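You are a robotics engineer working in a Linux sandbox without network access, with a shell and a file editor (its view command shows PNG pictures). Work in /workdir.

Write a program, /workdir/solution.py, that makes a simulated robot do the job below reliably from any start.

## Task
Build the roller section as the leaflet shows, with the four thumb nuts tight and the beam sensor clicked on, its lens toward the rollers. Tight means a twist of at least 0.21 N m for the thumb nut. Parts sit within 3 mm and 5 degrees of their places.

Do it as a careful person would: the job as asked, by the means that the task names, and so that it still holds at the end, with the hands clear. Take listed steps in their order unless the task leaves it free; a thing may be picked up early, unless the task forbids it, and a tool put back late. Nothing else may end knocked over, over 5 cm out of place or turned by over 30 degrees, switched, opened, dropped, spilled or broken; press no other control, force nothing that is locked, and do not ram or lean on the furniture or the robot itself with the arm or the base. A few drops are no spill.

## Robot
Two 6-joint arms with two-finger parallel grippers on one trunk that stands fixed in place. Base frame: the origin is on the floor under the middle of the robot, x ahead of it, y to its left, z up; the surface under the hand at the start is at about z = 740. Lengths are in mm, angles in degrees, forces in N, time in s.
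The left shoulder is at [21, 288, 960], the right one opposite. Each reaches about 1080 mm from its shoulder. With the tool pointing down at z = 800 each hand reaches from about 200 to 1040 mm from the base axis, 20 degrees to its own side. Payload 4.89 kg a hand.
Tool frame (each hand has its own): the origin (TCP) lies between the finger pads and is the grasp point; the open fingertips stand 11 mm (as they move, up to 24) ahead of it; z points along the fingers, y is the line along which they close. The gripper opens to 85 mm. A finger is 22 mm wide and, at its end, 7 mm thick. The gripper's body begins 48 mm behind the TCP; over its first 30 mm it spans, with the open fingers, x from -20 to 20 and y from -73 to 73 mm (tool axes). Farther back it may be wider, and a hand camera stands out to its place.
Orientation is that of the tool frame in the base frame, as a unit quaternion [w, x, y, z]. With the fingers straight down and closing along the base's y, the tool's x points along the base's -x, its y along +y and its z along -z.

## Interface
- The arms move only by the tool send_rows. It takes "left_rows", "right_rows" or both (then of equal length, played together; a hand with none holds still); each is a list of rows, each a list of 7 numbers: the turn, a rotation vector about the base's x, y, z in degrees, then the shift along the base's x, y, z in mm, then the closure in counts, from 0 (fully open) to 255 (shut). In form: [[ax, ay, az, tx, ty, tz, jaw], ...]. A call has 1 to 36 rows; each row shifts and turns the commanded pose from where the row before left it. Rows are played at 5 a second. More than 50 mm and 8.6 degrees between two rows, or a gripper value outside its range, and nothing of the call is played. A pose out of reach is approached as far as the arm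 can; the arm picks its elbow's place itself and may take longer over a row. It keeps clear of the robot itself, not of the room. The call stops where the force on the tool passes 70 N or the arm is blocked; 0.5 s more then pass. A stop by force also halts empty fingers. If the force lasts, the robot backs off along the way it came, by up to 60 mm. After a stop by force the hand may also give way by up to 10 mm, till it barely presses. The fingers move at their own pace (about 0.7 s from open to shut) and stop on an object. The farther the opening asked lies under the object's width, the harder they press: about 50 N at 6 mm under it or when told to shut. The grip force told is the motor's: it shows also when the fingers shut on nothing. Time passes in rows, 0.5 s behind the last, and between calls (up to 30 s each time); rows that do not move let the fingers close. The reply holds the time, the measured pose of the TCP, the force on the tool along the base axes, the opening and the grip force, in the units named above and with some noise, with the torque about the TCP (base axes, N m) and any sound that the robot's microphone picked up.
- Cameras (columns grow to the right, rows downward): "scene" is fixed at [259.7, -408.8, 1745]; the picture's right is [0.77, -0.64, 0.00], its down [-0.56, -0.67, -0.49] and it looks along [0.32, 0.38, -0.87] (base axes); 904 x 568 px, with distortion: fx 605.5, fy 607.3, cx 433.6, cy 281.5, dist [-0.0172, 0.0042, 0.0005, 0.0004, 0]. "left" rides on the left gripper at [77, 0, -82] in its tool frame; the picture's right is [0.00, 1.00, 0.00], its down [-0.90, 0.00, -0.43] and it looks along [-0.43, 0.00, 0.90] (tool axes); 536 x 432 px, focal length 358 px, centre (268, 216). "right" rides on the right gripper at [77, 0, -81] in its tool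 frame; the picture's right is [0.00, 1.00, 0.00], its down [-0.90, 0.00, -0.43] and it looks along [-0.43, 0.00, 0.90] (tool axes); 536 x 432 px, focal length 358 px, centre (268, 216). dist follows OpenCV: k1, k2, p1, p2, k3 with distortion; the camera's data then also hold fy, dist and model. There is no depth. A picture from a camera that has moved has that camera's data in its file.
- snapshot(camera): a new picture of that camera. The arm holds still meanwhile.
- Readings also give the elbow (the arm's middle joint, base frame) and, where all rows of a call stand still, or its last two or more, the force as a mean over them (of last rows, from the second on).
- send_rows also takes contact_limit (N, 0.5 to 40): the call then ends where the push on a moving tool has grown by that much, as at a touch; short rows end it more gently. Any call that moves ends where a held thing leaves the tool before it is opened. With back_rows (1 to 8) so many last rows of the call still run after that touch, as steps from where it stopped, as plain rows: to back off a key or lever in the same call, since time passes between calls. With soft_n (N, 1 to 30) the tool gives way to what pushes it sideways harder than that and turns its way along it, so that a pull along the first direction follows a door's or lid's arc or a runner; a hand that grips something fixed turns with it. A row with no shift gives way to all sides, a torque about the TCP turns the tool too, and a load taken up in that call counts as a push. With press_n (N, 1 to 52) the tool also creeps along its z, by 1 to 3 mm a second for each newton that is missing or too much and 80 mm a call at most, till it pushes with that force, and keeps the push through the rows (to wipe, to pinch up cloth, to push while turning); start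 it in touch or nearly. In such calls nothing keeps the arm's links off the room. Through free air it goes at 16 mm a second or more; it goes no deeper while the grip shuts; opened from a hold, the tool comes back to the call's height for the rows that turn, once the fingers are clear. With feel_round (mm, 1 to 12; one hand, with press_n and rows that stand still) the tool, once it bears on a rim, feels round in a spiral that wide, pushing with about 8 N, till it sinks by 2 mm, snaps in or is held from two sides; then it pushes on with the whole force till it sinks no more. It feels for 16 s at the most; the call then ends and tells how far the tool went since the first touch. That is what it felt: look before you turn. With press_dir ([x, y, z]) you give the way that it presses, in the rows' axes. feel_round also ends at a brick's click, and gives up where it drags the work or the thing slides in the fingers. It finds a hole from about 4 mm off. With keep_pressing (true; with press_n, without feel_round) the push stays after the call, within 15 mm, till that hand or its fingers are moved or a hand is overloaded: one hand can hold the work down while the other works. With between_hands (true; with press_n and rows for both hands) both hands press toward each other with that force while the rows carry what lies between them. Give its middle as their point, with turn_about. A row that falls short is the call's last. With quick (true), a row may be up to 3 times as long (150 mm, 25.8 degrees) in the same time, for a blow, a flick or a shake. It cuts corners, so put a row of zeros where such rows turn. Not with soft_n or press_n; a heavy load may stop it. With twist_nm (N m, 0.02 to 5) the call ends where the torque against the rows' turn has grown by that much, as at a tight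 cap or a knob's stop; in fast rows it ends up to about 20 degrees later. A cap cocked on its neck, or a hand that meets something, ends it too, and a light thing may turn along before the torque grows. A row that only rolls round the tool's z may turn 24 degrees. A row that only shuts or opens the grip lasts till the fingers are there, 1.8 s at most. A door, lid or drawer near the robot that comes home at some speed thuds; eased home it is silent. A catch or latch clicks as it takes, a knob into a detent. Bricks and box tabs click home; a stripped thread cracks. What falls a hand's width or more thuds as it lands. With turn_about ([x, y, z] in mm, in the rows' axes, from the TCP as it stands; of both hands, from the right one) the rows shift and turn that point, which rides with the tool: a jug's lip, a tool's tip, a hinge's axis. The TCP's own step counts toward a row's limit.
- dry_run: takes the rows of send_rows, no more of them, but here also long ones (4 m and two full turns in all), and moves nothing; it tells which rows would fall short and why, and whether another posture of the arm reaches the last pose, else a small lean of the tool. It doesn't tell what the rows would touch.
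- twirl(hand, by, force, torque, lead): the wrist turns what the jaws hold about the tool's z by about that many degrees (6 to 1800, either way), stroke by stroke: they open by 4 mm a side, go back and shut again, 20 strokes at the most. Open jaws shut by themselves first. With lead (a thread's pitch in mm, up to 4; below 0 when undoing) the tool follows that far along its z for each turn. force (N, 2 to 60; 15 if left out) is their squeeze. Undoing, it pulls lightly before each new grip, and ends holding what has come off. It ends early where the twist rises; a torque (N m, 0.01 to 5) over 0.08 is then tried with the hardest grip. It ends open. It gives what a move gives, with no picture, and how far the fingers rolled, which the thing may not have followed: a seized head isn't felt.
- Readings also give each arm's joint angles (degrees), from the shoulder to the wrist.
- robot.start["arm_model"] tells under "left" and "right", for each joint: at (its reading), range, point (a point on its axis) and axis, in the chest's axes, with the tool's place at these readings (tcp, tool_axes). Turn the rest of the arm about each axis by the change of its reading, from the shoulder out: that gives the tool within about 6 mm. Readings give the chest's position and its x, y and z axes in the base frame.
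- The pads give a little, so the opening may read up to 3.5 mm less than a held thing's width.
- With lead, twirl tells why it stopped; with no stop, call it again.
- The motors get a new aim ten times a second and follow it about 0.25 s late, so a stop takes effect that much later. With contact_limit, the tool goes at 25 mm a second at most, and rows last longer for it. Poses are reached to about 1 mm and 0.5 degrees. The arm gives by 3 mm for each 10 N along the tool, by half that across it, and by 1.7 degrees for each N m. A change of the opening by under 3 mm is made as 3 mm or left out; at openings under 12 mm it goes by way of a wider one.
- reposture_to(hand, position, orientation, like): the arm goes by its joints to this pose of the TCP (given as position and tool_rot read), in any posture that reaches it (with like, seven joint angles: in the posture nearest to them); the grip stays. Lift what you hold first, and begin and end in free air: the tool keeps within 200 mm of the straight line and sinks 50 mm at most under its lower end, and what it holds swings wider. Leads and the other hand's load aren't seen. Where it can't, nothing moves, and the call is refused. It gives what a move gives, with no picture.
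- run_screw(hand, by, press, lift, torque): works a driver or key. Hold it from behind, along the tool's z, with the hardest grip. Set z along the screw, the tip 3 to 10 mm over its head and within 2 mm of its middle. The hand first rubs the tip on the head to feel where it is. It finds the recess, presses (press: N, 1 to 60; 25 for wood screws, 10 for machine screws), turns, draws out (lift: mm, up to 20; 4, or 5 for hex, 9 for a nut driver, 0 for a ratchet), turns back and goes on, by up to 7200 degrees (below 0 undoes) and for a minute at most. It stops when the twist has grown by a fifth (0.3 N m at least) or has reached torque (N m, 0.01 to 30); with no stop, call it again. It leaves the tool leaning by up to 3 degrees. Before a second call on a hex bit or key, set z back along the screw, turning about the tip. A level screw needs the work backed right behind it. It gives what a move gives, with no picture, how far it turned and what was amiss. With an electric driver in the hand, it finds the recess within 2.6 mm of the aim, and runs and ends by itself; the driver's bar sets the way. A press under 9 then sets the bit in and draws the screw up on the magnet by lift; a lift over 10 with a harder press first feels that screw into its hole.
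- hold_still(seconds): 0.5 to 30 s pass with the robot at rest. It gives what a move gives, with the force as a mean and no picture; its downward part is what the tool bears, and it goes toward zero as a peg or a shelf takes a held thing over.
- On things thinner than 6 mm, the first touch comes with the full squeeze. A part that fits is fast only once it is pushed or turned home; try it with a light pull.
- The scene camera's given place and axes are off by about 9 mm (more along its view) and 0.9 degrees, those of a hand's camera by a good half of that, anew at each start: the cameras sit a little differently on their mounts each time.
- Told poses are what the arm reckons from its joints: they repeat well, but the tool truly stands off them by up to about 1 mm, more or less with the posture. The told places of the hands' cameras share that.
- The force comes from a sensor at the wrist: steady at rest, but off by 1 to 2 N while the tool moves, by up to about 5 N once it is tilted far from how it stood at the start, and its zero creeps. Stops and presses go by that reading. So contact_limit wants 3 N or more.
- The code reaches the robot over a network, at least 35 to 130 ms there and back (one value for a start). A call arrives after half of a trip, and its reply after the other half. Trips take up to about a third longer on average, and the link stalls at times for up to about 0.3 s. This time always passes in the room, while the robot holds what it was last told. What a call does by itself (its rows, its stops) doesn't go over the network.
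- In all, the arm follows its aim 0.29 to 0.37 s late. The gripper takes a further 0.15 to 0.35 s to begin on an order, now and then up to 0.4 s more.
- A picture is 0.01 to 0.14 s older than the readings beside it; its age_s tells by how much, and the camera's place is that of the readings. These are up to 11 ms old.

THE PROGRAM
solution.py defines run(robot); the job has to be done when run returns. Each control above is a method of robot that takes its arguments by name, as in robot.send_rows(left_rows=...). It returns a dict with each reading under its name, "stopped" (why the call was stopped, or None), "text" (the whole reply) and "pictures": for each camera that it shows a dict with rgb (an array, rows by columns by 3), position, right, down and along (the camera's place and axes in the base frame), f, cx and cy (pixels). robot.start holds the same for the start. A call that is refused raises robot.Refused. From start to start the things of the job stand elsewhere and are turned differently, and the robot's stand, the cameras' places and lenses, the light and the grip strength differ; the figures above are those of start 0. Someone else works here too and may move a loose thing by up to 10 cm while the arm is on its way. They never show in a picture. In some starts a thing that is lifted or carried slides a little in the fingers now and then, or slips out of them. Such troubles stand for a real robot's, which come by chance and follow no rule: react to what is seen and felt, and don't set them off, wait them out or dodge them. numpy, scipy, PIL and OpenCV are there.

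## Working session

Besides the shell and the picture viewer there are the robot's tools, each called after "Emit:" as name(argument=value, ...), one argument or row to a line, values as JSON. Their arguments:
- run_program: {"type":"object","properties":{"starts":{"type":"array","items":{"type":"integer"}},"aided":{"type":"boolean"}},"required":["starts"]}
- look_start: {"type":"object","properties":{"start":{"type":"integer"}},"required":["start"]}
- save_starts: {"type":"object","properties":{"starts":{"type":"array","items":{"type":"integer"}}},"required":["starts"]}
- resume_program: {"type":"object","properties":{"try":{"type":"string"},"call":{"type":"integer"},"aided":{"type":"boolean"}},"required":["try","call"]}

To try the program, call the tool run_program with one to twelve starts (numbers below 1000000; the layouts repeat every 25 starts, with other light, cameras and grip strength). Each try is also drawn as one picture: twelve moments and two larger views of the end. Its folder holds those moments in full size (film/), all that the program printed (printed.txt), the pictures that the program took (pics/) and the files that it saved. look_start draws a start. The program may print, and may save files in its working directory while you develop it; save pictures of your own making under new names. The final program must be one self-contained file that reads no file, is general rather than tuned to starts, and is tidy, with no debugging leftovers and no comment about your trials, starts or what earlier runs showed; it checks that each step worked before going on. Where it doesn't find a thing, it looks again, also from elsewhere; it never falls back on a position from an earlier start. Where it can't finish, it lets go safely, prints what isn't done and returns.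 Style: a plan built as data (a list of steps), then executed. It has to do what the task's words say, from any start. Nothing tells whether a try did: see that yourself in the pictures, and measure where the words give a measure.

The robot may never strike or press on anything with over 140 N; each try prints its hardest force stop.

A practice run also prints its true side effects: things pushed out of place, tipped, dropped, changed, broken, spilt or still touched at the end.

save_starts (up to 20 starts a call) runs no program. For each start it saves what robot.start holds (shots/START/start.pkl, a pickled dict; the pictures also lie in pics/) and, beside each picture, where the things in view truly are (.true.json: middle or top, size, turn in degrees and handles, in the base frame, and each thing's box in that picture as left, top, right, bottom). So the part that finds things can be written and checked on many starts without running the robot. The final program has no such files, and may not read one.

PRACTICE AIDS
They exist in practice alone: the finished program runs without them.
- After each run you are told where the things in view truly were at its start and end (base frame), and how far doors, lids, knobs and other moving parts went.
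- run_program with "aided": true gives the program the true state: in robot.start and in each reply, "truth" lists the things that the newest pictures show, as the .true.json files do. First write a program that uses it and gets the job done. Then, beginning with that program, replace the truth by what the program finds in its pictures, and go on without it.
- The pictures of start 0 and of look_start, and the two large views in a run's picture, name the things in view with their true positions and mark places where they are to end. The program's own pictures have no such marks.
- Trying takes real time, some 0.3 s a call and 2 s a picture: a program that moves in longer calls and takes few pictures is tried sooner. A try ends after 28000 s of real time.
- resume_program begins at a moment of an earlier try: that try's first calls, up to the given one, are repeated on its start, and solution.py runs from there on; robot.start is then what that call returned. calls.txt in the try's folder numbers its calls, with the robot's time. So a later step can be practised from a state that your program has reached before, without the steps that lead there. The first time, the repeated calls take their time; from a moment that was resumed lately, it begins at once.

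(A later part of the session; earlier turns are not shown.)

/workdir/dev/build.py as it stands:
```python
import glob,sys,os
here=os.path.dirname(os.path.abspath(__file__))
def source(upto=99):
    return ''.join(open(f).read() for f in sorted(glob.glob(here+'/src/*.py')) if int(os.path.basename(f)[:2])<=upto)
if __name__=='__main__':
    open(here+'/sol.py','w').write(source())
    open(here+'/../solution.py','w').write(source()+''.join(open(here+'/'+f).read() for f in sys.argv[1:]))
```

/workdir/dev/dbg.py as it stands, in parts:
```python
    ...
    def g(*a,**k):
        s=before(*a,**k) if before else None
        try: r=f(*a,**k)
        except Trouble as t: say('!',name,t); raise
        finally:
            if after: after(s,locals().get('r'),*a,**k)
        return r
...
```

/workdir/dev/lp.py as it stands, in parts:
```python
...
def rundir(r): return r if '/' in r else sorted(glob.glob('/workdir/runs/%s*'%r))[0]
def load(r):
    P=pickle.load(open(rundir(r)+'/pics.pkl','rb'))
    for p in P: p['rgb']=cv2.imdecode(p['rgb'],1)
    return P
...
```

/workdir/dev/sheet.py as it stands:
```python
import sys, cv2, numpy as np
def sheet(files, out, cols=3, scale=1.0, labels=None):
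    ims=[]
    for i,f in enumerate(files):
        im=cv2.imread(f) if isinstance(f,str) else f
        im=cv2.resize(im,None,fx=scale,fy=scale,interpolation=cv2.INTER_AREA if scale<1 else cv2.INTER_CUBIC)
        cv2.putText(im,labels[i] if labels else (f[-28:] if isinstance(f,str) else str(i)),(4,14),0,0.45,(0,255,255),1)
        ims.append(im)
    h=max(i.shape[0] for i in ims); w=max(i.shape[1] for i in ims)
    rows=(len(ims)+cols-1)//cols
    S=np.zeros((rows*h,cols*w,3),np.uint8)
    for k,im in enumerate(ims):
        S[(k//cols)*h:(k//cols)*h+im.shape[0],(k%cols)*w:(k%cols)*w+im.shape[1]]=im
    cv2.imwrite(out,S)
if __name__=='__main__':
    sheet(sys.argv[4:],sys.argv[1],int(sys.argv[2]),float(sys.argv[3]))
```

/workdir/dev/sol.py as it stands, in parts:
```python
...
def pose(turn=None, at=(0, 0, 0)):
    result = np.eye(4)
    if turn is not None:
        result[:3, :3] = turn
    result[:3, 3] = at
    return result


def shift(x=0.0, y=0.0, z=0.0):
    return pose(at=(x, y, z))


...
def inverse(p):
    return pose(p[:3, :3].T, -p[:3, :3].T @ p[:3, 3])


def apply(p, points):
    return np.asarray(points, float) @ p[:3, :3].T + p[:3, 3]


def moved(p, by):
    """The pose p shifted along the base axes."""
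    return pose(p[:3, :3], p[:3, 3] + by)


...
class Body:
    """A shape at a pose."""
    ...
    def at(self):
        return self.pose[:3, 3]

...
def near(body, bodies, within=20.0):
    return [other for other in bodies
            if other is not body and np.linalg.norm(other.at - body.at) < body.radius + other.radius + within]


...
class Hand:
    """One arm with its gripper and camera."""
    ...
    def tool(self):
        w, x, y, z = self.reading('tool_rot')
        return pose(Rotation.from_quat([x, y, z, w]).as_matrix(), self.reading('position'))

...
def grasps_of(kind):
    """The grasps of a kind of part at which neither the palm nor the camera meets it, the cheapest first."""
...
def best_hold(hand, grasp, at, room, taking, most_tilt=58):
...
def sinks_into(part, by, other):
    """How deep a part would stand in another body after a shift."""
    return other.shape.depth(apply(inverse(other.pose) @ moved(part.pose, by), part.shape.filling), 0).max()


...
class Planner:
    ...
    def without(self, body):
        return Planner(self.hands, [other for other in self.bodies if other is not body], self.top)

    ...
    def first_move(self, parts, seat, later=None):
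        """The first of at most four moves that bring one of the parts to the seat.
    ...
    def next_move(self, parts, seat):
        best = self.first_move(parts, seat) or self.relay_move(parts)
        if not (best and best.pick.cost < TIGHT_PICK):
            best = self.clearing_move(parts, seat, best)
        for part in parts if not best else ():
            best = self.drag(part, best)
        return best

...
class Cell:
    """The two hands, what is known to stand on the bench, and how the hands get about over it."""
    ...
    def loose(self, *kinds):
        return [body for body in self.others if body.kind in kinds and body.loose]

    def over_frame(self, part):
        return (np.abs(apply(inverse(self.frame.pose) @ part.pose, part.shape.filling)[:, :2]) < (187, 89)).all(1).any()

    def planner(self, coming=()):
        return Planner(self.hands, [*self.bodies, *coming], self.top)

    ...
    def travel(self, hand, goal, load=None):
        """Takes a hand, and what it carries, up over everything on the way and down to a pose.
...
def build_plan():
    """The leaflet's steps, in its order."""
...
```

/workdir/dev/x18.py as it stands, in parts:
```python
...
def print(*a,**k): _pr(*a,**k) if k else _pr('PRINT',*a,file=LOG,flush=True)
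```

View /workdir/view/a.png

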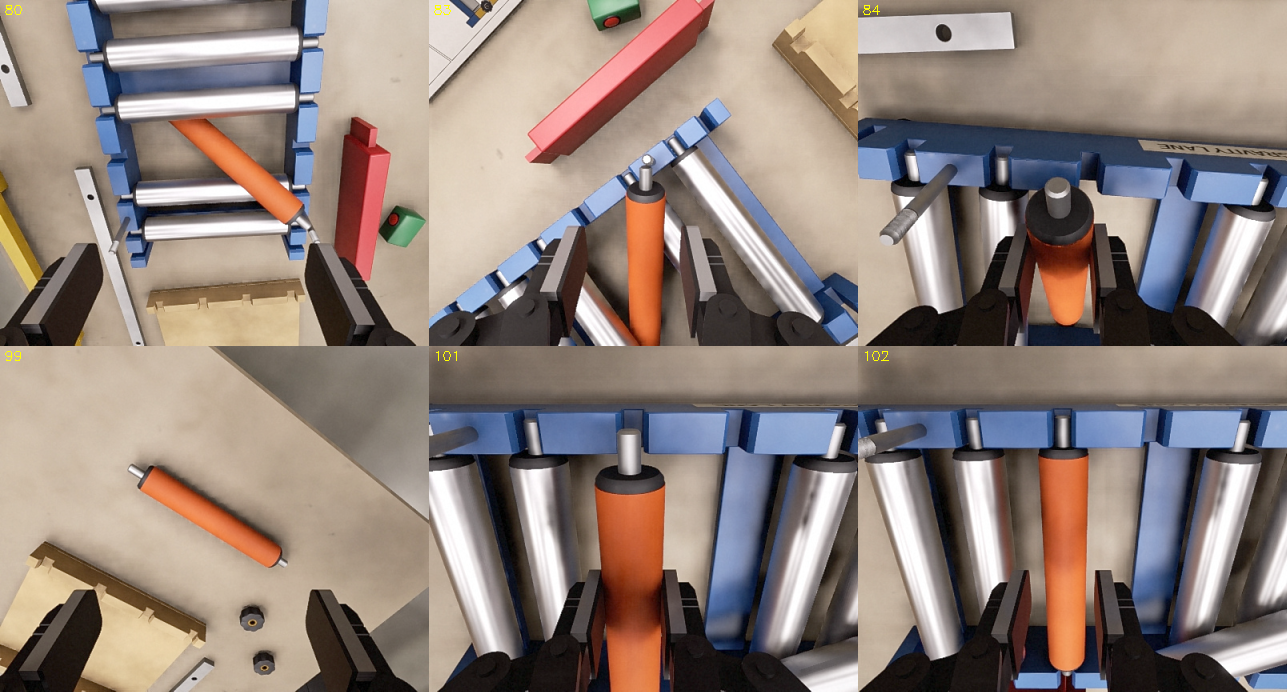

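```bash
cd /workdir/dev; sl(){ ./lg $1 | awk "/$2/{p=1} /$3/{if(p)exit} p" | grep -vE '^ (settle|wiggle|frame|lower|orient)|^PRINT|^STEP' | cut -c1-${4:-165}; }; sl 032_start0 'STEP.*slot 1' 'RESULT' | head -24; echo; sl 032_start6 'STEP.*end stop' RESULT | head -16; echo; sl 032_start14 'DROPPED beam' RESULT | head -12; echo;  sl 032_start15 'DROPPED beam' RESULT | head -30
```

```text
MOVE #36 t70 lane roller [845. 318. 764.] -> [787. 157. 776.] seat left 20/0 roll0 cost2 pk0.3 o41 pl0.1 o36
 sight lane  [ 0.09  0.24 -0.56  0.   -0.31 -0.12] 0.61
DROPPED lane roller row 14 of 18 at [767. 156. 843.]
! carry forced drop
 anywhere lane roller 10 | [786. 162. 786.] [0. 0. 1.] 0.52 | [789. 162. 764.] [-0.  0.  1.] 0.43 19s
 anywhere lane roller 14 | [787. 162. 784.] [0.1 0.  1. ] 0.62 | [1020. -100.  753.] [0. 0. 1.] 0.26 19s
FOUND #77 short [] frame [794.03   9.65 739.9 ] -87.26 low []
MOVE #77 t179 keeper bar [648. 180. 744.] -> [720. 535. 744.] STAGE up [-0. -0.  1.] [0. 0. 1.] left 53/0 roll0 cost23 pk0.3 o32 pl0.1 o27
 sight keepe [0. 0. 0. 0. 0. 0.] 0.00
! carry the keeper bar is not where it was
 anywhere keeper bar 10 | [648. 180. 744.] [-0. -0.  1.] 0.87 6s
 anywhere keeper bar 14 | [648. 180. 744.] [ 0. -0.  1.] 0.87 | [1012.   75.  768.] [-0.2  0.9  0.5] 0.46 6s
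FOUND #111 short [] frame [794.18   9.78 739.7 ] -87.25 low []
MOVE #111 t277 lane roller [789. 323. 763.] -> [680. 550. 752.] STAGE up [-0. -0.  1.] [0. 0. 1.] left 20/0 roll-0 cost22 pk0.3 o41 pl0.1 o36
 sight lane  [ 0.    0.14  0.53 -0.   -0.3   0.05] 0.60
 inhand [0.18 0.16 0.08 0.   0.62 0.15] 1.39 True
MOVE #124 t330 keeper bar [648. 180. 744.] -> [530. -45. 744.] STAGE up [ 0. -0.  1.] [0. 0. 1.] left 53/0 roll2 cost24 pk0.3 o33 pl0.6 o27
 sight keepe [0. 0. 0. 0. 0. 0.] 0.00
! carry the keeper bar is not where it was
 anywhere keeper bar 10 | [648. 180. 744.] [-0. -0.  1.] 0.88 5s
 anywhere keeper bar 14 | [648. 180. 744.] [0. 0. 1.] 0.89 | [1003.   80.  779.] [0.  0.5 0.8] 0.23 6s
FOUND #158 short [] frame [794.06   9.75 739.77] -87.27 low []
MOVE #158 t417 keeper bar [648. 180. 744.] -> [530. -45. 744.] STAGE up [0. 0. 1.] [0. 0. 1.] left 53/0 roll-1 cost24 pk0.3 o32 pl0.6 o27
 sight keepe [0. 0. 0. 0. 0. 0.] 0.00

MOVE #901 t2057 end stop [963.  33. 768.] -> [ 809. -135.  783.] seat left 10/12 roll15 cost8 pk4.2 o40 pl2.2 o22
 sight end s [-0.38  0.75 -0.03  0.   -0.   -0.16] 0.51
DROPPED end stop row 3 of 22 at [936.  23. 916.]
! carry forced drop
 anywhere end stop 10 | [934.  38. 748.] [ 0. -1. -0.] 0.64 | [916.  52. 789.] [-0.3 -0.8  0.5] 0.25 12s
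 anywhere end stop 13 | [934.  38. 749.] [-0. -1.  0.] 0.57 14s
FOUND #941 short [] frame [791.2   38.55 739.4 ] -83.87 low []
DRAG #941 end stop [934.  38. 748.] by [20.  1.  0.] left tool [932.  95. 775.] [ 0.02 -0.42 -0.91] cost34
! carry the fingers do not get onto the end stop
 anywhere end stop 10 | [935.  38. 750.] [-0. -1.  0.] 0.65 | [892.  74. 826.] [-0.4 -0.6  0.7] 0.22 12s
 anywhere end stop 13 | [936.  38. 749.] [-0. -1.  0.] 0.57 11s
FOUND #973 short [] frame [791.11  38.39 739.43] -83.93 low []
DRAG #973 end stop [936.  38. 749.] by [20.  0.  0.] left tool [934. 131. 774.] [ 0.01 -0.42 -0.91] cost32
! carry the fingers do not get onto the end stop
 anywhere end stop 10 | [935.  38. 749.] [ 0. -1. -0.] 0.62 | [894.  73. 823.] [-0.3 -0.7  0.6] 0.22 8s
 anywhere end stop 13 | [936.  38. 749.] [-0. -1.  0.] 0.56 10s

DROPPED beam sensor row 12 of 32 at [783. -36. 878.]
! carry forced drop
 anywhere beam sensor 10 | [806. -20. 798.] [-0.3  1.  -0.1] 0.23 5s
 anywhere beam sensor 13 | [801. -30. 802.] [-0.1 -0.2  1. ] 0.26 5s
 anywhere beam sensor 31 | [801. -30. 802.] [-0.1 -0.2  1. ] 0.26 8s
 anywhere beam sensor 35 | [806. -17. 795.] [-0.1  1.   0. ] 0.30 9s
FOUND #894 short ['beam sensor'] frame [769.32 -18.09 739.8 ] -98.82 low []
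 anywhere beam sensor 10 | [803. -24. 799.] [-0.2  0.9 -0.3] 0.37 7s
 anywhere beam sensor 13 | [800. -31. 803.] [-0.1 -0.2  1. ] 0.27 6s
 anywhere beam sensor 31 | [837. 120. 800.] [-0.  1. -0.] 0.23 7s
 anywhere beam sensor 35 7s
FOUND #971 short ['beam sensor'] frame [769.37 -18.1  739.78] -98.84 low []

DROPPED beam sensor row 3 of 22 at [973. -92. 877.]
! carry forced drop
 anywhere beam sensor 10 | [1037. -108.  751.] [-1. -0. -0.] 0.77 4s
 anywhere beam sensor 10 | [1037. -108.  751.] [-1. -0. -0.] 0.77 4s
FOUND #1343 short [] frame [848.56  69.21 739.39] -97.11 low []
MOVE #1345 t3206 beam sensor [1037. -108.  751.] -> [635. 205. 750.] STAGE up [-1. -0. -0.] [-1.  0.  0.] right 5/90 roll-8 cost44 pk5.1 o59 pl2.1 o51
 sight beam  [-0.03 -0.32 -0.03 -0.99  0.    0.  ] 0.81
! carry the fingers do not get round the beam sensor
 anywhere beam sensor 10 | [1037. -108.  751.] [-1. -0.  0.] 0.76 4s
 anywhere beam sensor 10 | [1037. -108.  751.] [-1. -0.  0.] 0.76 3s
FOUND #1375 short [] frame [848.6   69.37 739.49] -97.13 low []
MOVE #1377 t3286 beam sensor [1037. -108.  751.] -> [635. 205. 750.] STAGE up [-1. -0.  0.] [-1.  0.  0.] right 5/90 roll12 cost44 pk4.9 o56 pl1.7 o51
 sight beam  [-0.05 -0.55  0.09  0.2   0.    0.01] 0.87
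! carry the right hand was stopped on its way: stopped in row 6 (right hand): the held thing left the tool; the commanded pose is now the measured one
 anywhere beam sensor 10 | [984. -98. 753.] [-0.  1.  0.] 0.75 4s
 anywhere beam sensor 13 | [983. -98. 754.] [-0.  1. -0.] 0.78 4s
FOUND #1414 short [] frame [848.6   69.29 739.61] -97.17 low []
DRAG #1414 beam sensor [983. -98. 754.] by [ 23. -39.   0.] right tool [ 970. -115.  784.] [ 0.37  0.21 -0.91] cost28
! carry the fingers do not get onto the beam sensor
 anywhere beam sensor 10 | [981. -93. 753.] [-0.  1.  0.] 0.71 | [919. -93. 831.] [-0.  1. -0.] 0.23 4s
 anywhere beam sensor 13 | [981. -94. 753.] [-0.  1. -0.] 0.79 4s
FOUND #1446 short [] frame [848.55  69.4  739.63] -97.18 low []
DRAG #1446 beam sensor [981. -94. 753.] by [-12. -43.   0.] right tool [ 976. -113.  783.] [ 0.11  0.41 -0.91] cost32
! carry the fingers do not get onto the beam sensor
```

```bash
cd /workdir/dev; grep -h -A9 '^DRAG' ../runs/032_start{6,15,18,2,0,1,9,14}/log.txt | grep -E '^(DRAG| lower|! carry)|contact_limit|press_n' | cut -c1-200 | sed 's/  */ /g; s/ t [0-9.]* / /; s/stopped in row.*/STOP/' | head -40; grep -h -A3 '^MOVE #77 ' ../runs/032_start0/log.txt | cut -c1-150;  grep -A40 'DROPPED beam' ../runs/032_start14/log.txt | grep -m12 snap | tr '\n' ' '
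```

```text
DRAG #617 thumb nut [ 752. -166. 753.] by [19. -6. 0.] right tool [ 752. -166. 790.] [ 0. 0. -1.] cost20
 #619 r 9 [ 0. 0. 0. 0. 0. -29.] {'contact_limit': 4} -> [753.9, -165.5, 789.8] F [-0.3, -0.1, 0.5] T [0.03, -0.02, -0.01] w 0.0 STOP
 lower -0.3 [ 0.3 -0.03]
 #620 r 16 [ 0. 0. 0. 19.2 -5.7 0. ] {'press_n': 6, 'press_dir': [0, 0, -1]} -> [773.6, -171.8, 791.6] F [-0.3, -0.3, 6.2] T [0.01, -0.04, 0.02] w 0.0
DRAG #670 thumb nut [ 753. -165. 753.] by [20. -4. 0.] right tool [ 753. -165. 790.] [ 0. 0. -1.] cost21
 #672 r 9 [ 0. 0. 0. 0. 0. -28.8] {'contact_limit': 4} -> [753.2, -165.1, 789.7] F [-0.4, -0.6, 0.7] T [0.1, -0.05, 0.0] w 0.0 STOP
 lower -0.5 [0.2 0.08]
 #673 r 16 [ 0. 0. 0. 19.6 -3.8 0. ] {'press_n': 6, 'press_dir': [0, 0, -1]} -> [772.5, -169.2, 789.4] F [-0.2, -0.4, 4.8] T [0.11, 0.01, 0.0] w 0.0
DRAG #689 thumb nut [ 754. -163. 753.] by [19. -6. 0.] right tool [ 754. -163. 790.] [ 0. 0. -1.] cost22
 #691 r 9 [ 0. 0. 0. 0. 0. -29.8] {'contact_limit': 4} -> [753.4, -163.4, 789.9] F [0.1, -0.8, 0.9] T [0.11, 0.04, -0.01] w 0.0 STOP
 lower 0.2 [ 0. -0.02]
 #692 r 16 [ 0. 0. 0. 19.1 -5.9 0. ] {'press_n': 6, 'press_dir': [0, 0, -1]} -> [773.0, -169.4, 790.0] F [0.2, -0.6, 3.5] T [-0.01, -0.06, 0.0] w 0.0
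DRAG #941 end stop [934. 38. 748.] by [20. 1. 0.] left tool [932. 95. 775.] [ 0.02 -0.42 -0.91] cost34
 #943 l 9 [ 0. 0. 0. 0. 0. -29.5] {'contact_limit': 4} -> [930.8, 95.1, 784.1] F [0.1, 0.8, -0.3] T [-0.13, -0.06, 0.05] w 0.0 STOP
 lower 9.5 [0.3 0.04]
! carry the fingers do not get onto the end stop
DRAG #973 end stop [936. 38. 749.] by [20. 0. 0.] left tool [934. 131. 774.] [ 0.01 -0.42 -0.91] cost32
 #975 l 9 [ 0. 0. 0. 0. 0. -29.2] {'contact_limit': 4} -> [933.4, 130.8, 788.0] F [-0.5, 0.9, 0.2] T [-0.15, -0.06, 0.1] w 0.0 STOP
 lower 13.5 [1.1 0.01]
! carry the fingers do not get onto the end stop
DRAG #1005 end stop [936. 38. 749.] by [20. 0. 0.] left tool [934. 135. 768.] [ 0.01 -0.67 -0.74] cost34
 #1007 l 9 [ 0. 0. 0. 0. 0. -29.5] {'contact_limit': 4} -> [935.6, 134.3, 791.4] F [4.3, 1.1, -2.1] T [-0.21, 0.11, -0.15] w 0.0 STOP
 lower 23.4 [-1.9 -0.04]
! carry the fingers do not get onto the end stop
DRAG #1037 end stop [936. 38. 748.] by [20. 0. 0.] left tool [934. 131. 774.] [ 0.01 -0.42 -0.91] cost38
 #1039 l 9 [ 0. 0. 0. 0. 0. -29.1] {'contact_limit': 4} -> [934.1, 131.9, 787.0] F [0.0, 0.2, 0.5] T [-0.04, -0.02, 0.05] w 0.0 STOP
 lower 12.5 [1. 0.03]
! carry the fingers do not get onto the end stop
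DRAG #1247 end stop [ 826. -175. 749.] by [-33. 31. 0.] right tool [ 826. -175. 782.] [ 0. 0. -1.] cost25
 #1249 r 9 [ 0. 0. 0. 0. 0. -30.1] {'contact_limit': 4} -> [824.5, -175.7, 782.7] F [0.1, 0.7, 0.4] T [-0.11, -0.04, 0.0] w 0.0 STOP
 lower 0.7 [ 0.6 -0.02]
 #1250 r 16 [ 0. 0. 0. -32.6 31. 0. ] {'press_n': 6, 'press_dir': [0, 0, -1]} -> [793.8, -145.0, 782.5] F [2.4, -1.7, 6.2] T [-0.06, 0.08, -0.01] w 0.0
DRAG #1414 beam sensor [983. -98. 754.] by [ 23. -39. 0.] right tool [ 970. -115. 784.] [ 0.37 0.21 -0.91] cost28
 #1416 r 9 [ 0. 0. 0. 0. 0. -28.4] {'contact_limit': 4} -> [969.0, -115.3, 792.6] F [0.4, -0.8, 0.4] T [0.1, -0.05, 0.05] w 0.0 STOP
 lower 9.0 [ 1.2 -0.02]
! carry the fingers do not get onto the beam sensor
DRAG #1446 beam sensor [981. -94. 753.] by [-12. -43. 0.] right tool [ 976. -113. 783.] [ 0.11 0.41 -0.91] cost32
 #1448 r 9 [ 0. 0. 0. 0. 0. -29.] {'contact_limit': 4} -> [975.4, -112.7, 793.2] F [0.2, -0.8, 1.3] T [0.04, 0.01, 0.05] w 0.0 STOP
 lower 10.0 [ 1.1 -0.04]
! carry the fingers do not get onto the beam sensor
MOVE #77 t179 keeper bar [648. 180. 744.] -> [720. 535. 744.] STAGE up [-0. -0.  1.] [0. 0. 1.] left 53/0 roll0 cost23 pk0.3 o32 pl0.1 o27
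  #78 l 33 [  -0.1   -0.1 -215.2 -171.6   98.4 -109.6]  -> [642.4, 232.7, 831.0] t 216.4 F [0.3, 0.0, 0.4] T [0.0, 0.02, 0.0] w 32.4
  #79 snap 31 left
 sight keepe [0. 0. 0. 0. 0. 0.] 0.00
  #823 snap 198 left   #825 snap 199 left   #827 snap 200 left   #829 snap 201 left   #831 snap 202 left   #834 snap 203 right   #836 snap 204 right   #838 snap 205 right   #840 snap 206 right   #842 snap 207 right   #844 snap 208 right   #846 snap 209 right 
```

```bash
cd /workdir/dev; sl(){ ./lg $1 | awk "/$2/{p=1} /$3/{if(p)exit} p" | grep -vE '^ (settle|frame|orient)|^PRINT|^STEP' | cut -c1-${4:-165}; }; sl 032_start2 'DROPPED end' 'RESULT' | head -44; python3 lp.py 032_start14 "[201,206,208,209,210,211]" 3 0.8
```

```text
DROPPED end stop row 14 of 22 at [781. -65. 912.]
! carry forced drop
 anywhere end stop 10 | [772. 148. 836.] [ 0. -0. -1.] 0.34 9s
 anywhere end stop 14 | [775. -75. 797.] [ 0.  -1.  -0.1] 0.54 | [768. 232. 849.] [-0.   0.3  0.9] 0.22 11s
 anywhere end stop 32 | [775. -75. 800.] [ 0.1 -1.  -0. ] 0.50 15s
 anywhere end stop 36 | [775. -75. 797.] [ 0. -1. -0.] 0.55 16s
FOUND #1139 short [] frame [764.81  85.25 740.25] -90.42 low []
RELAY #1139 end stop [775. -75. 797.] up [ 0.03 -1.   -0.03] right 35/0 -> 24/0 cost31 pk1.3
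 sight end s [-0.23 -0.06  0.04 -0.    0.01  0.01] 0.66
 lower -0.0 [-0.3  -0.01]
 DRAW BACK
 wiggle 1.3 -10 [-2.1   0.22]
 wiggle 1.3 -10 [-2.6   0.14]
 wiggle 1.3 -10 [-12.6   -0.34]
 wiggle 1.3 10 [-1.9   0.19]
! draw_back the part sticks on its way back
! carry the part sticks on its way back
 anywhere end stop 10 | [771. 107. 849.] [-0. -0.  1.] 0.22 8s
 anywhere end stop 14 | [773. -75. 797.] [ 0.  -1.  -0.1] 0.58 11s
 anywhere end stop 32 | [786. -84. 798.] [ 0.1  1.  -0. ] 0.32 15s
 anywhere end stop 35 | [772. -75. 797.] [ 0. -1. -0.] 0.54 15s
FOUND #1225 short [] frame [765.01  85.24 740.23] -90.41 low []
RELAY #1225 end stop [772. -75. 797.] up [ 0.02 -1.   -0.03] right 35/0 -> 24/0 cost31 pk1.4
 sight end s [-0.89 -0.04  0.09 -0.    0.04  0.  ] 0.63
 lower 0.3 [ 0.5 -0.1]
 DRAW BACK
 wiggle 1.3 -10 [-1.1  0.2]
 wiggle 1.3 -10 [-1.9  0.2]
 wiggle 1.3 -10 [-13.2   -0.36]
 wiggle 1.3 10 [-0.6   0.24]
! draw_back the part sticks on its way back
! carry the part sticks on its way back
 anywhere end stop 10 | [767. 147. 834.] [-0. -0. -1.] 0.31 8s
 anywhere end stop 14 | [767. 232. 850.] [0.  0.3 0.9] 0.23 9s
 anywhere end stop 32 | [770. -77. 799.] [ 0. -1. -0.] 0.51 14s
 anywhere end stop 35 | [770. -77. 797.] [ 0. -1. -0.] 0.53 13s
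FOUND #1311 short [] frame [764.95  85.31 740.15] -90.44 low []
RELAY #1311 end stop [771. -77. 796.] up [ 0.03 -1.   -0.03] right 35/0 -> 24/0 cost31 pk1.4
 sight end s [-0.32 -0.07 -0.2  -0.   -0.02  0.01] 0.60
 lower 0.8 [1.5 0.2]
 DRAW BACK
 wiggle 1.3 -10 [-1.3   0.14]
 wiggle 1.3 -10 [-2.5   0.05]
 wiggle 1.3 -10 [-13.6   -0.42]
```

View /workdir/view/a.png

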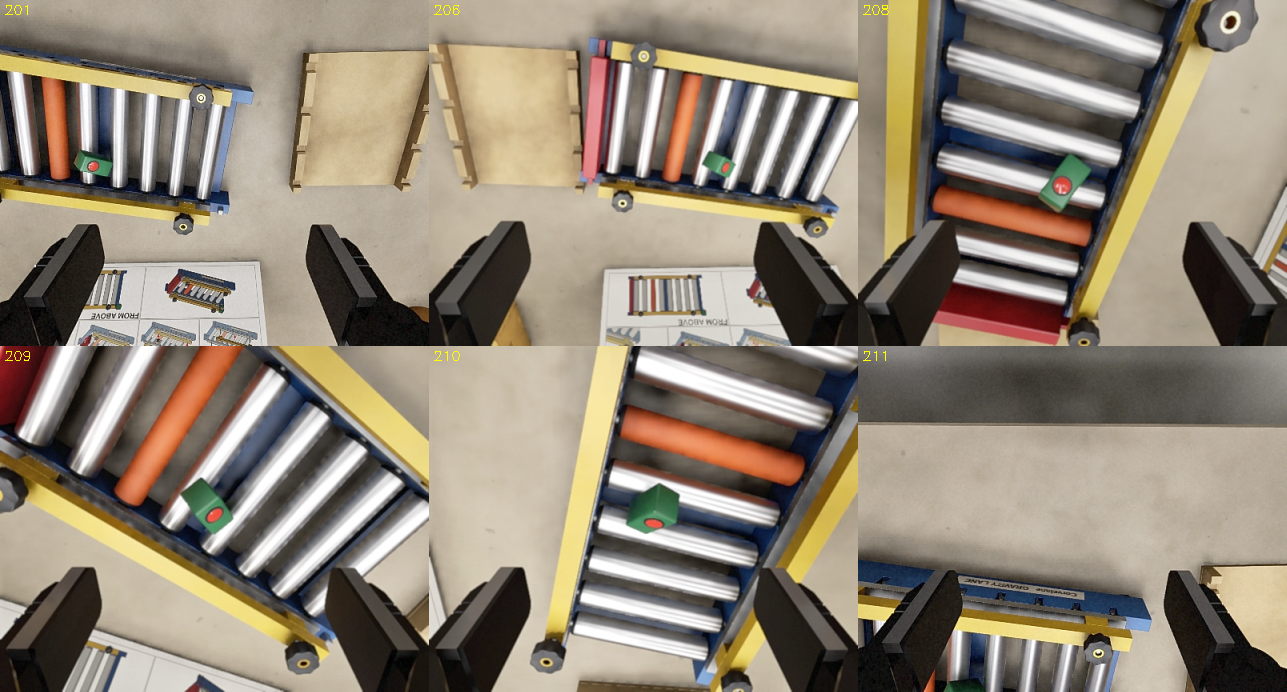

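```bash
cd /workdir/dev; for s in 9 14 18; do echo == $s; awk '/^FOUND/{k=$0; sub(/.*frame/,"",k); sub(/low.*/,"",k); split(k,a,/[][ ]+/); if(px!="" && (a[2]-px)^2+(a[3]-py)^2>2) print "  moved by", $2, a[2]-px, a[3]-py; px=a[2]; py=a[3]}' ../runs/032_start$s/log.txt; python3 - $s <<'E'
import re,sys
last=''
for l in open(f'/workdir/runs/032_start{sys.argv[1]}/log.txt'):
    if l.startswith(('MOVE','RELAY','DRAG')): last=l[:60].strip()
    m=re.search(r'F \[(.*?)\] T \[(.*?)\]',l)
    if m:
        F=eval(m[1]);T=eval(m[2])
        if (F[0]**2+F[1]**2)**.5>9 and 'twist' not in l and 'quick' not in l: print(' ',last,'|',re.sub(' +',' ',l)[:150].strip())
E
done | head -30; ./lg 032_start14 | awk '/DROPPED lane/{p=1} /STEP.*slot 5/{if(p)exit} p' | grep -E '^(MOVE|FOUND|DROP|!| inhand| anyw)' | cut -c1-150
```

```text
== 9
  moved by #108 -8 -35.94
  MOVE #67 t143 lane roller [960. 343. 753.] -> [766.  97. 776 | #74 l 16 [ 6.5 -4.7 67.5 -206.4 -267.3 28.5] -> [747.0, 99.5, 824.8] t 157.7 F [0.6, 13.7, 2.0] T [0.27, -0.24, 1.49] w 27.9
  MOVE #67 t143 lane roller [960. 343. 753.] -> [766.  97. 776 | #75 l 4 [0. 0. 0. 0. 0. 0.] -> [746.9, 99.5, 824.6] t 159.2 F [0.3, 14.0, 1.8] T [0.2, -0.24, 1.47] w 27.9
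  MOVE #1095 t2512 beam sensor [575. 305. 760.] -> [857. 167. | #1112 l 8 [0. 0. 0. 0. 0. 0.] {'press_n': 44, 'press_dir': [0, 0, -1]} -> [857.4, 167.0, 827.3] t 2543.1 F [-11.1, 2.8, 44.5] T [0.18, 0.53, -0.02] w
== 14
  moved by #146 -10.34 -40.54
== 18
  MOVE #248 t607 lane roller [961. -86. 750.] -> [ 655. -545. | #255 r 1 [0. 0. 0. 0. 0. 0.] -> [967.0, -167.4, 772.6] t 637.2 F [18.5, -1.2, 3.8] T [-0.25, 0.51, 0.62] w 33.7
DROPPED lane roller row 12 of 14 at [761.  42. 825.]
 inhand [10.9   0.17 -7.42 -0.   -0.13  0.28] 0.87 False
! carry forced drop
 anywhere brake roller 10 | [ 788. -307.  764.] [-0.  0.  1.] 0.51 7s
 anywhere brake roller 14 | [ 788. -306.  764.] [0. 0. 1.] 0.62 4s
 anywhere lane roller 14 | [801. 578. 753.] [0. 0. 1.] 0.65 | [ 732. -304.  764.] [ 0. -0.  1.] 0.56 11s
 anywhere lane roller 18 | [802. 578. 753.] [0. 0. 1.] 0.71 | [ 732. -304.  764.] [ 0. -0.  1.] 0.56 12s
 anywhere lane roller 18 | [ 732. -304.  764.] [ 0. -0.  1.] 0.58 | [609. -88. 756.] [-0.1 -0.   1. ] 0.21 12s
 anywhere lane roller 22 | [ 732. -304.  765.] [-0. -0.  1.] 0.61 12s
FOUND #146 short [] frame [769.33 -18.25 739.63] -98.79 low []
MOVE #146 t352 lane roller [ 732. -304.  765.] -> [773.   3. 776.] seat right 20/0 roll-0 cost6 pk0.4 o41 pl3.8 o35
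 inhand [-0.62  0.14  2.15  0.    0.07  0.11] 1.41 True
```

```bash
cd /workdir/dev; cat > rp.py <<'E'
"""offline replay helpers: a cell from a logged state"""
from lp import *
def cell_at(run,n):
    S=pickle.load(open(rundir(run)+'/states.pkl','rb')); st=pickle.loads(S[n])
    class Rb: pass
    rb=Rb(); rb.start=pickle.load(open('/workdir/shots/%d/start.pkl'%(int(rundir(run).split('start')[1])%25),'rb')); rb.start['arm_model']=st['model']
    c=Cell(rb); c.frame=Body('frame',st['frame']); c.top=st['top']
    for k,q,l,s in st['others']:
        b=Body(k,q); b.loose=l; c.others.append(b)
        if s is not None: c.seats[b]=s
    for h,(m,j) in zip(c.hands,st['hands']): h.mount,h.jaw=m,j
    return c,build_plan()[st['i']]
def gd(g): return '%d/%d'%(-(g.tool@shift(z=20))[0,3],round(math.degrees(math.atan2(g.tool[0,2],-g.tool[2,2]))))
def md(m):
    if not m: return 'none'
    if isinstance(m,Drag): return 'drag %s by %s cost %.0f'%(m.part.kind,m.by.round(),m.cost)
    return '%s %s -> %s %s %s cost %.0f pk %.1f'%(m.part.kind,m.part.at.round(),m.goal[:3,3].round(),m.hand.name,gd(m.grasp),m.cost,m.pick.cost)
E
cat > /tmp/a.py <<'E'
import sys; sys.path.insert(0,'/workdir/dev')
from rp import *
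c,step=cell_at('032_start9',67); goal=c.frame.pose@step.seat
m=c.planner().next_move(c.loose(step.kind),goal); print(md(m))
h=m.hand; t0=moved(m.part.pose@m.pick.twin@m.grasp.tool,25*Z); h.held=inverse(m.grasp.tool)
Hand.tool=property(lambda s:t0); Hand.width=property(lambda s:24.5)
def go(*g,**k):
    for t in g: print(apply(inverse(c.frame.pose)@t@h.held,[(-88,0,0),(88,0,0)]).round().ravel(),end=' | ')
h.go=go; c.travel(h,moved(goal@m.place.twin@m.grasp.tool,30*Z),m.part)
print()
c,step=cell_at('032_start0',77); goal=c.frame.pose@step.seat; parts=[p for p in c.loose(step.kind) if c.over_frame(p)]
print([apply(inverse(c.frame.pose),p.at) for p in parts]); print(md(c.planner().first_move(parts,goal)))
pl=c.planner().without(parts[0])
for o in near(parts[0],pl.bodies,0): print(o.kind,o.at.round(),[round(sinks_into(parts[0],r*Z,o),1) for r in (0,6,12,20,30)])
E
python3 /tmp/a.py;  awk '/^MOVE #67/{p=1} /anywhere/{if(p)exit} p' ../runs/032_start9/log.txt | grep -E '#7[2-9]' | sed 's/  */ /g' | cut -c1-170
```

```text
lane roller [960. 343. 753.] -> [766.  97. 776.] left 20/0 cost 5 pk 0.6
[-394.  156.   59. -232.  223.   59.] | [-394.  156.   80. -232.  223.   80.] | [-366.  131.   80. -212.  216.   80.] | [-338.  107.   80. -194.  207.   80.] | [-309.   83.   80. -176.  198.   80.] | [-280.   59.   80. -160.  188.   80.] | [-250.   36.   80. -144.  177.   80.] | [-219.   14.   80. -130.  165.   80.] | [-189.   -8.   80. -116.  152.   80.] | [-157.  -29.   80. -102.  138.   80.] | [-126.  -49.   80.  -89.  123.   80.] | [-95. -69.  80. -76. 106.  80.] | [-63. -88.  80. -63.  88.  80.] | [-63. -88.  66. -63.  88.  66.] | 
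[array([-152.31,   -0.13,   43.66])]
none
frame [794.  10. 740.] [np.int64(0), np.int64(0), np.int64(0), np.int64(0), np.int64(0)]
keeper bar [648. 180. 744.] [np.int64(0), np.int64(0), np.int64(0), np.int64(0), np.int64(0)]
leaflet [1029.   22.  740.] [np.int64(0), np.int64(0), np.int64(0), np.int64(0), np.int64(0)]
lane roller [789. 323. 763.] [np.int64(0), np.int64(0), np.int64(0), np.int64(0), np.int64(0)]
tray [817. 321. 740.] [np.int64(0), np.int64(0), np.int64(0), np.int64(0), np.int64(0)]
 #72 l 1 [0. 0. 0. 0. 0. 0.] -> [953.1, 361.8, 770.1] t 152.4 F [0.4, -0.3, 0.5] T [0.08, 0.05, 0.0] w 24.4
 #73 l 3 [ 0. 0. 0. 0. 0. 25.] -> [952.9, 361.8, 795.1] t 153.7 F [0.4, 0.2, -1.6] T [-0.02, 0.1, -0.02] w 24.4
 #74 l 16 [ 6.5 -4.7 67.5 -206.4 -267.3 28.5] -> [747.0, 99.5, 824.8] t 157.7 F [0.6, 13.7, 2.0] T [0.27, -0.24, 1.49] w 27.9
 #75 l 4 [0. 0. 0. 0. 0. 0.] -> [746.9, 99.5, 824.6] t 159.2 F [0.3, 14.0, 1.8] T [0.2, -0.24, 1.47] w 27.9
 #76 l 18 [ 0. 0. 0. 0. 0. -64.6] {'contact_limit': 5} -> [746.1, 100.4, 818.1] t 160.7 F [0.5, 5.2, -0.4] T [0.06, -0.03, 0.56] w 27.5 stopped in row 4 (left hand): the 
 #77 l 1 [0. 0. 0. 0. 0. 0.] -> [746.3, 100.7, 818.2] t 162.5 F [0.2, 0.0, 0.2] T [0.02, 0.06, -0.01] w 35.7
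 #78 l 3 [ 0. 0. 0. 0. 0. 45.] -> [746.3, 98.8, 863.1] t 163.9 F [0.4, -0.3, -0.8] T [0.05, 0.06, -0.02] w 35.3
 #79 l 17 [ -9.3 0.6 -2.3 -296.3 381.2 236.9] -> [449.6, 479.4, 1099.3] t 168.1 F [0.9, -0.4, -0.1] T [0.05, 0.13, -0.01] w 84.4
```

```bash
cd /workdir/dev; cat > /tmp/a.py <<'E'
import sys; sys.path.insert(0,'/workdir/dev')
from rp import *
c,step=cell_at('032_start0',77); goal=c.frame.pose@step.seat; parts=[p for p in c.loose(step.kind) if c.over_frame(p)]
p=parts[0]; pl=c.planner().without(p); print(p.pose,p.trust)
for g in grasps_of(p.kind)[:3]:
    for h in c.hands: print(gd(g),best_hold(h,g,p.pose,pl.room,True).cost,best_hold(h,g,goal,pl.room,False).cost,best_hold(h,g,goal,c.planner().room,False).cost)
E
python3 /tmp/a.py
```

```text
[[  0.99  -0.11  -0.08 786.56]
 [  0.11   0.99  -0.01 161.78]
 [  0.08   0.     1.   783.57]
 [  0.     0.     0.     1.  ]] 1.0
20/0 0.07854746413943986 0.052055366750584725 inf
20/0 1.6243052042044788 2.400763805190415 inf
30/0 0.07948401596428478 0.052759235980751155 inf
30/0 1.1995265805349544 1.9959837721218276 inf
40/0 0.08044517492330555 0.05348163440031294 inf
40/0 1.1403530693460517 1.5931804880957097 inf
```

```bash
cd /workdir/dev; grep -l '^DRAG #1247' ../runs/032*/log.txt; grep -l '^DRAG #617' ../runs/032*/log.txt; ./lg 032_start15 'DRAG #1247' | grep -E '^(MOVE|DRAG|RELAY|!| anyw| inh)' | head -8 | cut -c1-160; echo; ./lg 032_start6 'DRAG #617' | grep -E '^(MOVE|DRAG|RELAY|!| anyw| sight)' | head -19 | cut -c1-160; grep -A12 '^DRAG #617' ../runs/032_start6/log.txt | grep snap; ./lg 032_start18 | awk '/STEP.*slot 8/{p=1} /STEP.*brake/{if(p)exit} p' | grep -E '^(MOVE|DRAG|RELAY|!| anyw| inh)' | cut -c1-150
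```

```text
../runs/032_start15/log.txt
../runs/032_start6/log.txt
DRAG #1247 end stop [ 826. -175.  749.] by [-33.  31.   0.] right tool [ 826. -175.  782.] [ 0.  0. -1.] cost25
 anywhere end stop 4 | [ 795. -145.  749.] [0. 1. 0.] 0.66 11s
 anywhere end stop 8 | [ 796. -145.  749.] [-0.  1. -0.] 0.67 | [ 800. -122.  800.] [-0.1  0.2  1. ] 0.24 11s
RELAY #1267 end stop [ 795. -145.  749.] up [0.   1.   0.01] right 0/-90 -> 48/0 cost40 pk3.8
 inhand [ 0.78  1.06  0.23 -0.13 -0.01  0.04] 1.60 True
 inhand [ 1.33 -0.24 -1.66  0.01 -0.33 -0.02] 1.70 True
MOVE #1293 t3098 end stop [650. 565. 768.] -> [ 827. -103.  783.] seat left 48/0 roll-0 cost5 pk0.1 o34 pl1.3 o29
 inhand [ 0.38 -0.04 -0.7   0.32 -0.09 -0.01] 1.55 True

DRAG #617 thumb nut [ 752. -166.  753.] by [19. -6.  0.] right tool [ 752. -166.  790.] [ 0.  0. -1.] cost20
 anywhere thumb nut 4 | [ 754. -165.  748.] [-0. -0.  1.] 0.27 12s
 anywhere thumb nut 8 | [ 754. -165.  748.] [-0. -0.  1.] 0.21 13s
! carry the thumb nut is lost from sight
 anywhere thumb nut 10 | [ 752. -165.  754.] [-0.  1.  0.] 0.57 | [ 723. -150.  793.] [-0.   0.6  0.8] 0.31 13s
 anywhere thumb nut 14 | [889. 123. 748.] [-0. -0.  1.] 0.34 | [ 752. -168.  754.] [0. 1. 0.] 0.25 13s
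DRAG #670 thumb nut [ 753. -165.  753.] by [20. -4.  0.] right tool [ 753. -165.  790.] [ 0.  0. -1.] cost21
 anywhere thumb nut 3 | [ 753. -163.  754.] [-0. -1. -0.] 0.29 11s
 anywhere thumb nut 7 | [ 753. -169.  757.] [ 0.  -0.9 -0.4] 0.28 12s
DRAG #689 thumb nut [ 754. -163.  753.] by [19. -6.  0.] right tool [ 754. -163.  790.] [ 0.  0. -1.] cost22
 anywhere thumb nut 4 | [ 758. -175.  753.] [0. 1. 0.] 0.41 12s
 anywhere thumb nut 8 | [ 757. -175.  753.] [-0.  1. -0.] 0.56 | [ 889. -117.  834.] [-0.   0.6  0.8] 0.21 14s
MOVE #710 t1628 thumb nut [ 553. -365.  748.] -> [888. -78. 830.] seat right 0/0 roll-0 cost2 pk0.1 o42 pl0.9 o37
 sight thumb [-0.47  0.11  0.03  0.    0.   -0.77] 0.80
MOVE #726 t1670 thumb nut [623. 371. 749.] -> [575. 205. 753.] STAGE up [ 0.  0. -1.] [-1.  0.  0.] left 0/145 roll-0 cost25 pk0.6 o42 pl1.5 o37
 sight thumb [-0.1   0.08 -0.03 -0.   -0.    1.23] 0.74
MOVE #740 t1702 thumb nut [575. 205. 753.] -> [693. 155. 829.] seat left 1/35 roll0 cost6 pk1.5 o42 pl1.0 o37
 sight thumb [-0.    0.49  0.98  0.67 -0.    0.  ] 0.29
! carry the thumb nut is not where it was
  #623 snap 172 right
  #625 snap 173 right
  #627 snap 174 right
DRAG #192 lane roller [961. -88. 750.] by [20.  1.  0.] right tool [949. -88. 780.] [ 0.42  0.03 -0.91] cost43
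! carry the fingers do not get onto the lane roller
 anywhere lane roller 10 | [960. -87. 752.] [-0.  0.  1.] 0.57 | [563.  80. 762.] [-0.1 -0.   1. ] 0.21 10s
 anywhere lane roller 12 | [960. -86. 753.] [-0.  0.  1.] 0.66 | [ 824. -129.  800.] [-0.1 -0.   1. ] 0.25 11s
MOVE #222 t521 lane roller [960. -86. 753.] -> [ 865. -500.  752.] STAGE up [-0. -0.  1.] [0. 0. 1.] right 61/24 roll-0 cost47 pk23.0 o29 pl0.3 o36
MOVE #248 t607 lane roller [961. -86. 750.] -> [ 655. -545.  752.] STAGE up [-0. -0.  1.] [0. 0. 1.] right -63/-44 roll0 cost58 pk23.9 o29 pl1.0 o36
! carry the fingers do not get round the lane roller
 anywhere lane roller 10 | [961. -86. 752.] [-0. -0.  1.] 0.61 | [924. -74. 792.] [-0. -0.  1.] 0.26 11s
 anywhere lane roller 12 | [961. -86. 753.] [-0.  0.  1.] 0.67 | [ 822. -129.  800.] [-0.1 -0.   1. ] 0.26 11s
DRAG #282 lane roller [961. -86. 753.] by [20.  2.  0.] right tool [938. -53. 782.] [ 0.42  0.03 -0.91] cost36
 anywhere lane roller 2 | [978. -85. 753.] [-0.  0.  1.] 0.68 | [1085. -150.  761.] [-0. -0.  1.] 0.22 9s
 anywhere lane roller 4 | [978. -85. 753.] [-0.  0.  1.] 0.68 | [1105. -244.  754.] [ 0. -0.  1.] 0.25 10s
MOVE #294 t750 lane roller [978. -85. 753.] -> [ 829. -173.  776.] seat right 20/12 roll-9 cost15 pk8.3 o39 pl1.9 o29
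 inhand [-66.83   0.44  -1.74   0.01   0.18  -0.82] 1.12 False
 inhand [-67.5    0.36  -1.8    0.    -0.26  -0.62] 1.23 False
! carry the lane roller sits askew in the fingers
 anywhere lane roller 10 | [ 868. -494.  752.] [-0.  0.  1.] 0.61 | [677. 562. 782.] [-0.1  0.   1. ] 0.24 10s
 anywhere lane roller 14 | [ 868. -493.  752.] [0. 0. 1.] 0.60 | [677. 562. 782.] [-0.1  0.   1. ] 0.24 11s
MOVE #342 t850 lane roller [ 868. -493.  752.] -> [ 829. -173.  776.] seat right 20/0 roll0 cost5 pk0.1 o41 pl2.9 o32
 inhand [-0.24 -0.02  0.99  0.    0.13  0.1 ] 1.43 True
```

```bash
cd /workdir/dev; for s in 0 1 9 15 2; do echo == $s; ./lg 032_start$s | awk '/^STEP.*thumb/{p=1} /^STEP.*end stop/{p=0} p' | grep -E '^(MOVE|DRAG|! carry|DROPPED|FOUND.*short \[.t| sight| inhand)' | awk '/^MOVE/{if(bad||prevbad)print buf; prevbad=(buf~/STAGE/); buf=$0; bad=($0~/STAGE/); next} /^ sight|^ inhand/{buf=buf" |"substr($1,1,2)" "$NF" "($1=="inhand"?$(NF-1):""); next} /^DROPPED/{next} /forced drop/{next} {buf=buf" "$0; bad=1} END{if(bad||prevbad)print buf}' | sed 's/thumb nut //g; s/MOVE //; s/  */ /g; s/\. / /g; s/ t[0-9]* / /; s/roll-*0 //; s/! carry the//' | cut -c1-230; done
```

```text
== 0
#662 [ 531 -242 748.] -> [ 884 -113 830.] seat right 0/0 cost1 pk0.1 o42 pl0.0 o37 |si 0.80  fingers do not get round the thumb nut
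== 1
#517 [496 350 748.] -> [621 87 830.] seat left 0/0 cost1 pk0.1 o42 pl0.1 o37 |si 0.81  fingers do not get round the thumb nut
#572 [ 548 -393 748.] -> [ 525 -205 753.] STAGE up [-0 0 -1.] [-1 0 0.] right 0/145 cost25 pk0.6 o42 pl1.5 o37 |si 0.77 
#613 [ 555 -390 749.] -> [ 525 -205 753.] STAGE up [-0 0 -1.] [-1 0 0.] right 0/145 cost25 pk0.6 o42 pl1.5 o37 |si 0.75 |in True 1.22
#626 [ 525 -205 753.] -> [ 633 -165 830.] seat right 1/35 cost6 pk1.5 o42 pl1.0 o37 |si 0.48 |in True 0.78 |in True 0.88 |in True 0.89 |in True 0.73 |in True 0.96 |in True 0.98 |in True 0.93  does not go into its place
#743 [ 535 -206 749.] -> [ 633 -165 830.] seat right 0/0 cost1 pk0.0 o42 pl0.0 o37 |si 0.80  right hand was stopped on its way: stopped in row 4 (right hand): the held thing left the tool; the commanded pose is now the measured on
== 9
#559 [542 440 748.] -> [852 116 830.] seat left 0/0 cost2 pk0.1 o42 pl0.0 o37 |si 0.80  fingers do not get round the thumb nut
#638 [774 302 754.] -> [853 116 830.] seat left 0/0 cost1 pk0.4 o42 pl0.0 o37 |si 0.81  left hand was stopped on its way: stopped in row 7 (left hand): the held thing left the tool; the commanded pose is now the measured one
#871 [641 263 749.] -> [570 10 753.] STAGE up [ 0 0 -1.] [-1 0 0.] left 0/145 cost27 pk0.6 o42 pl1.8 o37 |si 0.60 |in True 1.07
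#885 [570 10 753.] -> [ 661 -120 829.] seat right 1/35 cost6 pk1.9 o42 pl1.0 o37 |si 0.11  is not where it was
== 15
#577 [676 494 748.] -> [948 184 829.] seat left 0/10 cost3 pk0.1 o42 pl0.4 o37 |si 0.81  left hand was stopped on its way: stopped in row 6 (left hand): the held thing left the tool; the commanded pose is now the measured one
#1024 [637 365 749.] -> [625 205 753.] STAGE up [-0 -0 -1.] [-1 0 0.] left -1/133 cost26 pk1.0 o42 pl1.1 o37 |si 0.65 |in True 1.32
#1038 [625 205 753.] -> [750 -45 829.] seat left 1/35 cost7 pk1.4 o42 pl1.6 o37 |si 0.28  is not where it was
#1072 [626 206 753.] -> [749 -45 829.] seat left 1/35 roll1 cost7 pk1.3 o42 pl1.6 o37 |si 0.54 |in True 0.78 |in True 0.92 |in True 0.93 |in True 0.96 |in True 0.92 |in True 0.99 |in True 0.93  does not go into its place
== 2
#478 [ 737 -366 749.] -> [848 -41 830.] seat right 0/0 cost1 pk0.0 o42 pl0.3 o37 |si 0.80 FOUND #582 short ['thumb nut'] frame [765.06 85.4 739.87] -90.41 low []
#649 [557 558 748.] -> [681 212 830.] seat left 0/0 cost1 pk0.0 o42 pl0.0 o37 |si 0.81 |in True 1.19 FOUND #760 short ['thumb nut'] frame [765.27 85.51 739.91] -90.37 low [] DRAG #849 [880 -70 753.] by [ 16 -12 0.] right tool [884
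#870 [891 -71 753.] -> [ 575 -205 753.] STAGE up [-0 -1 0.] [-1 0 0.] right -3/90 roll-1 cost26 pk0.9 o32 pl0.1 o27 |si 0.58 
#969 [ 889 -109 753.] -> [ 575 -205 753.] STAGE up [-0 1 0.] [-1 0 0.] right -3/90 cost31 pk5.2 o23 pl0.1 o27 |si 0.52 |in True 1.39
#982 [ 575 -205 753.] -> [680 -40 830.] seat right 1/35 cost6 pk1.4 o42 pl1.2 o37 |si 0.50 |in True 0.79
```

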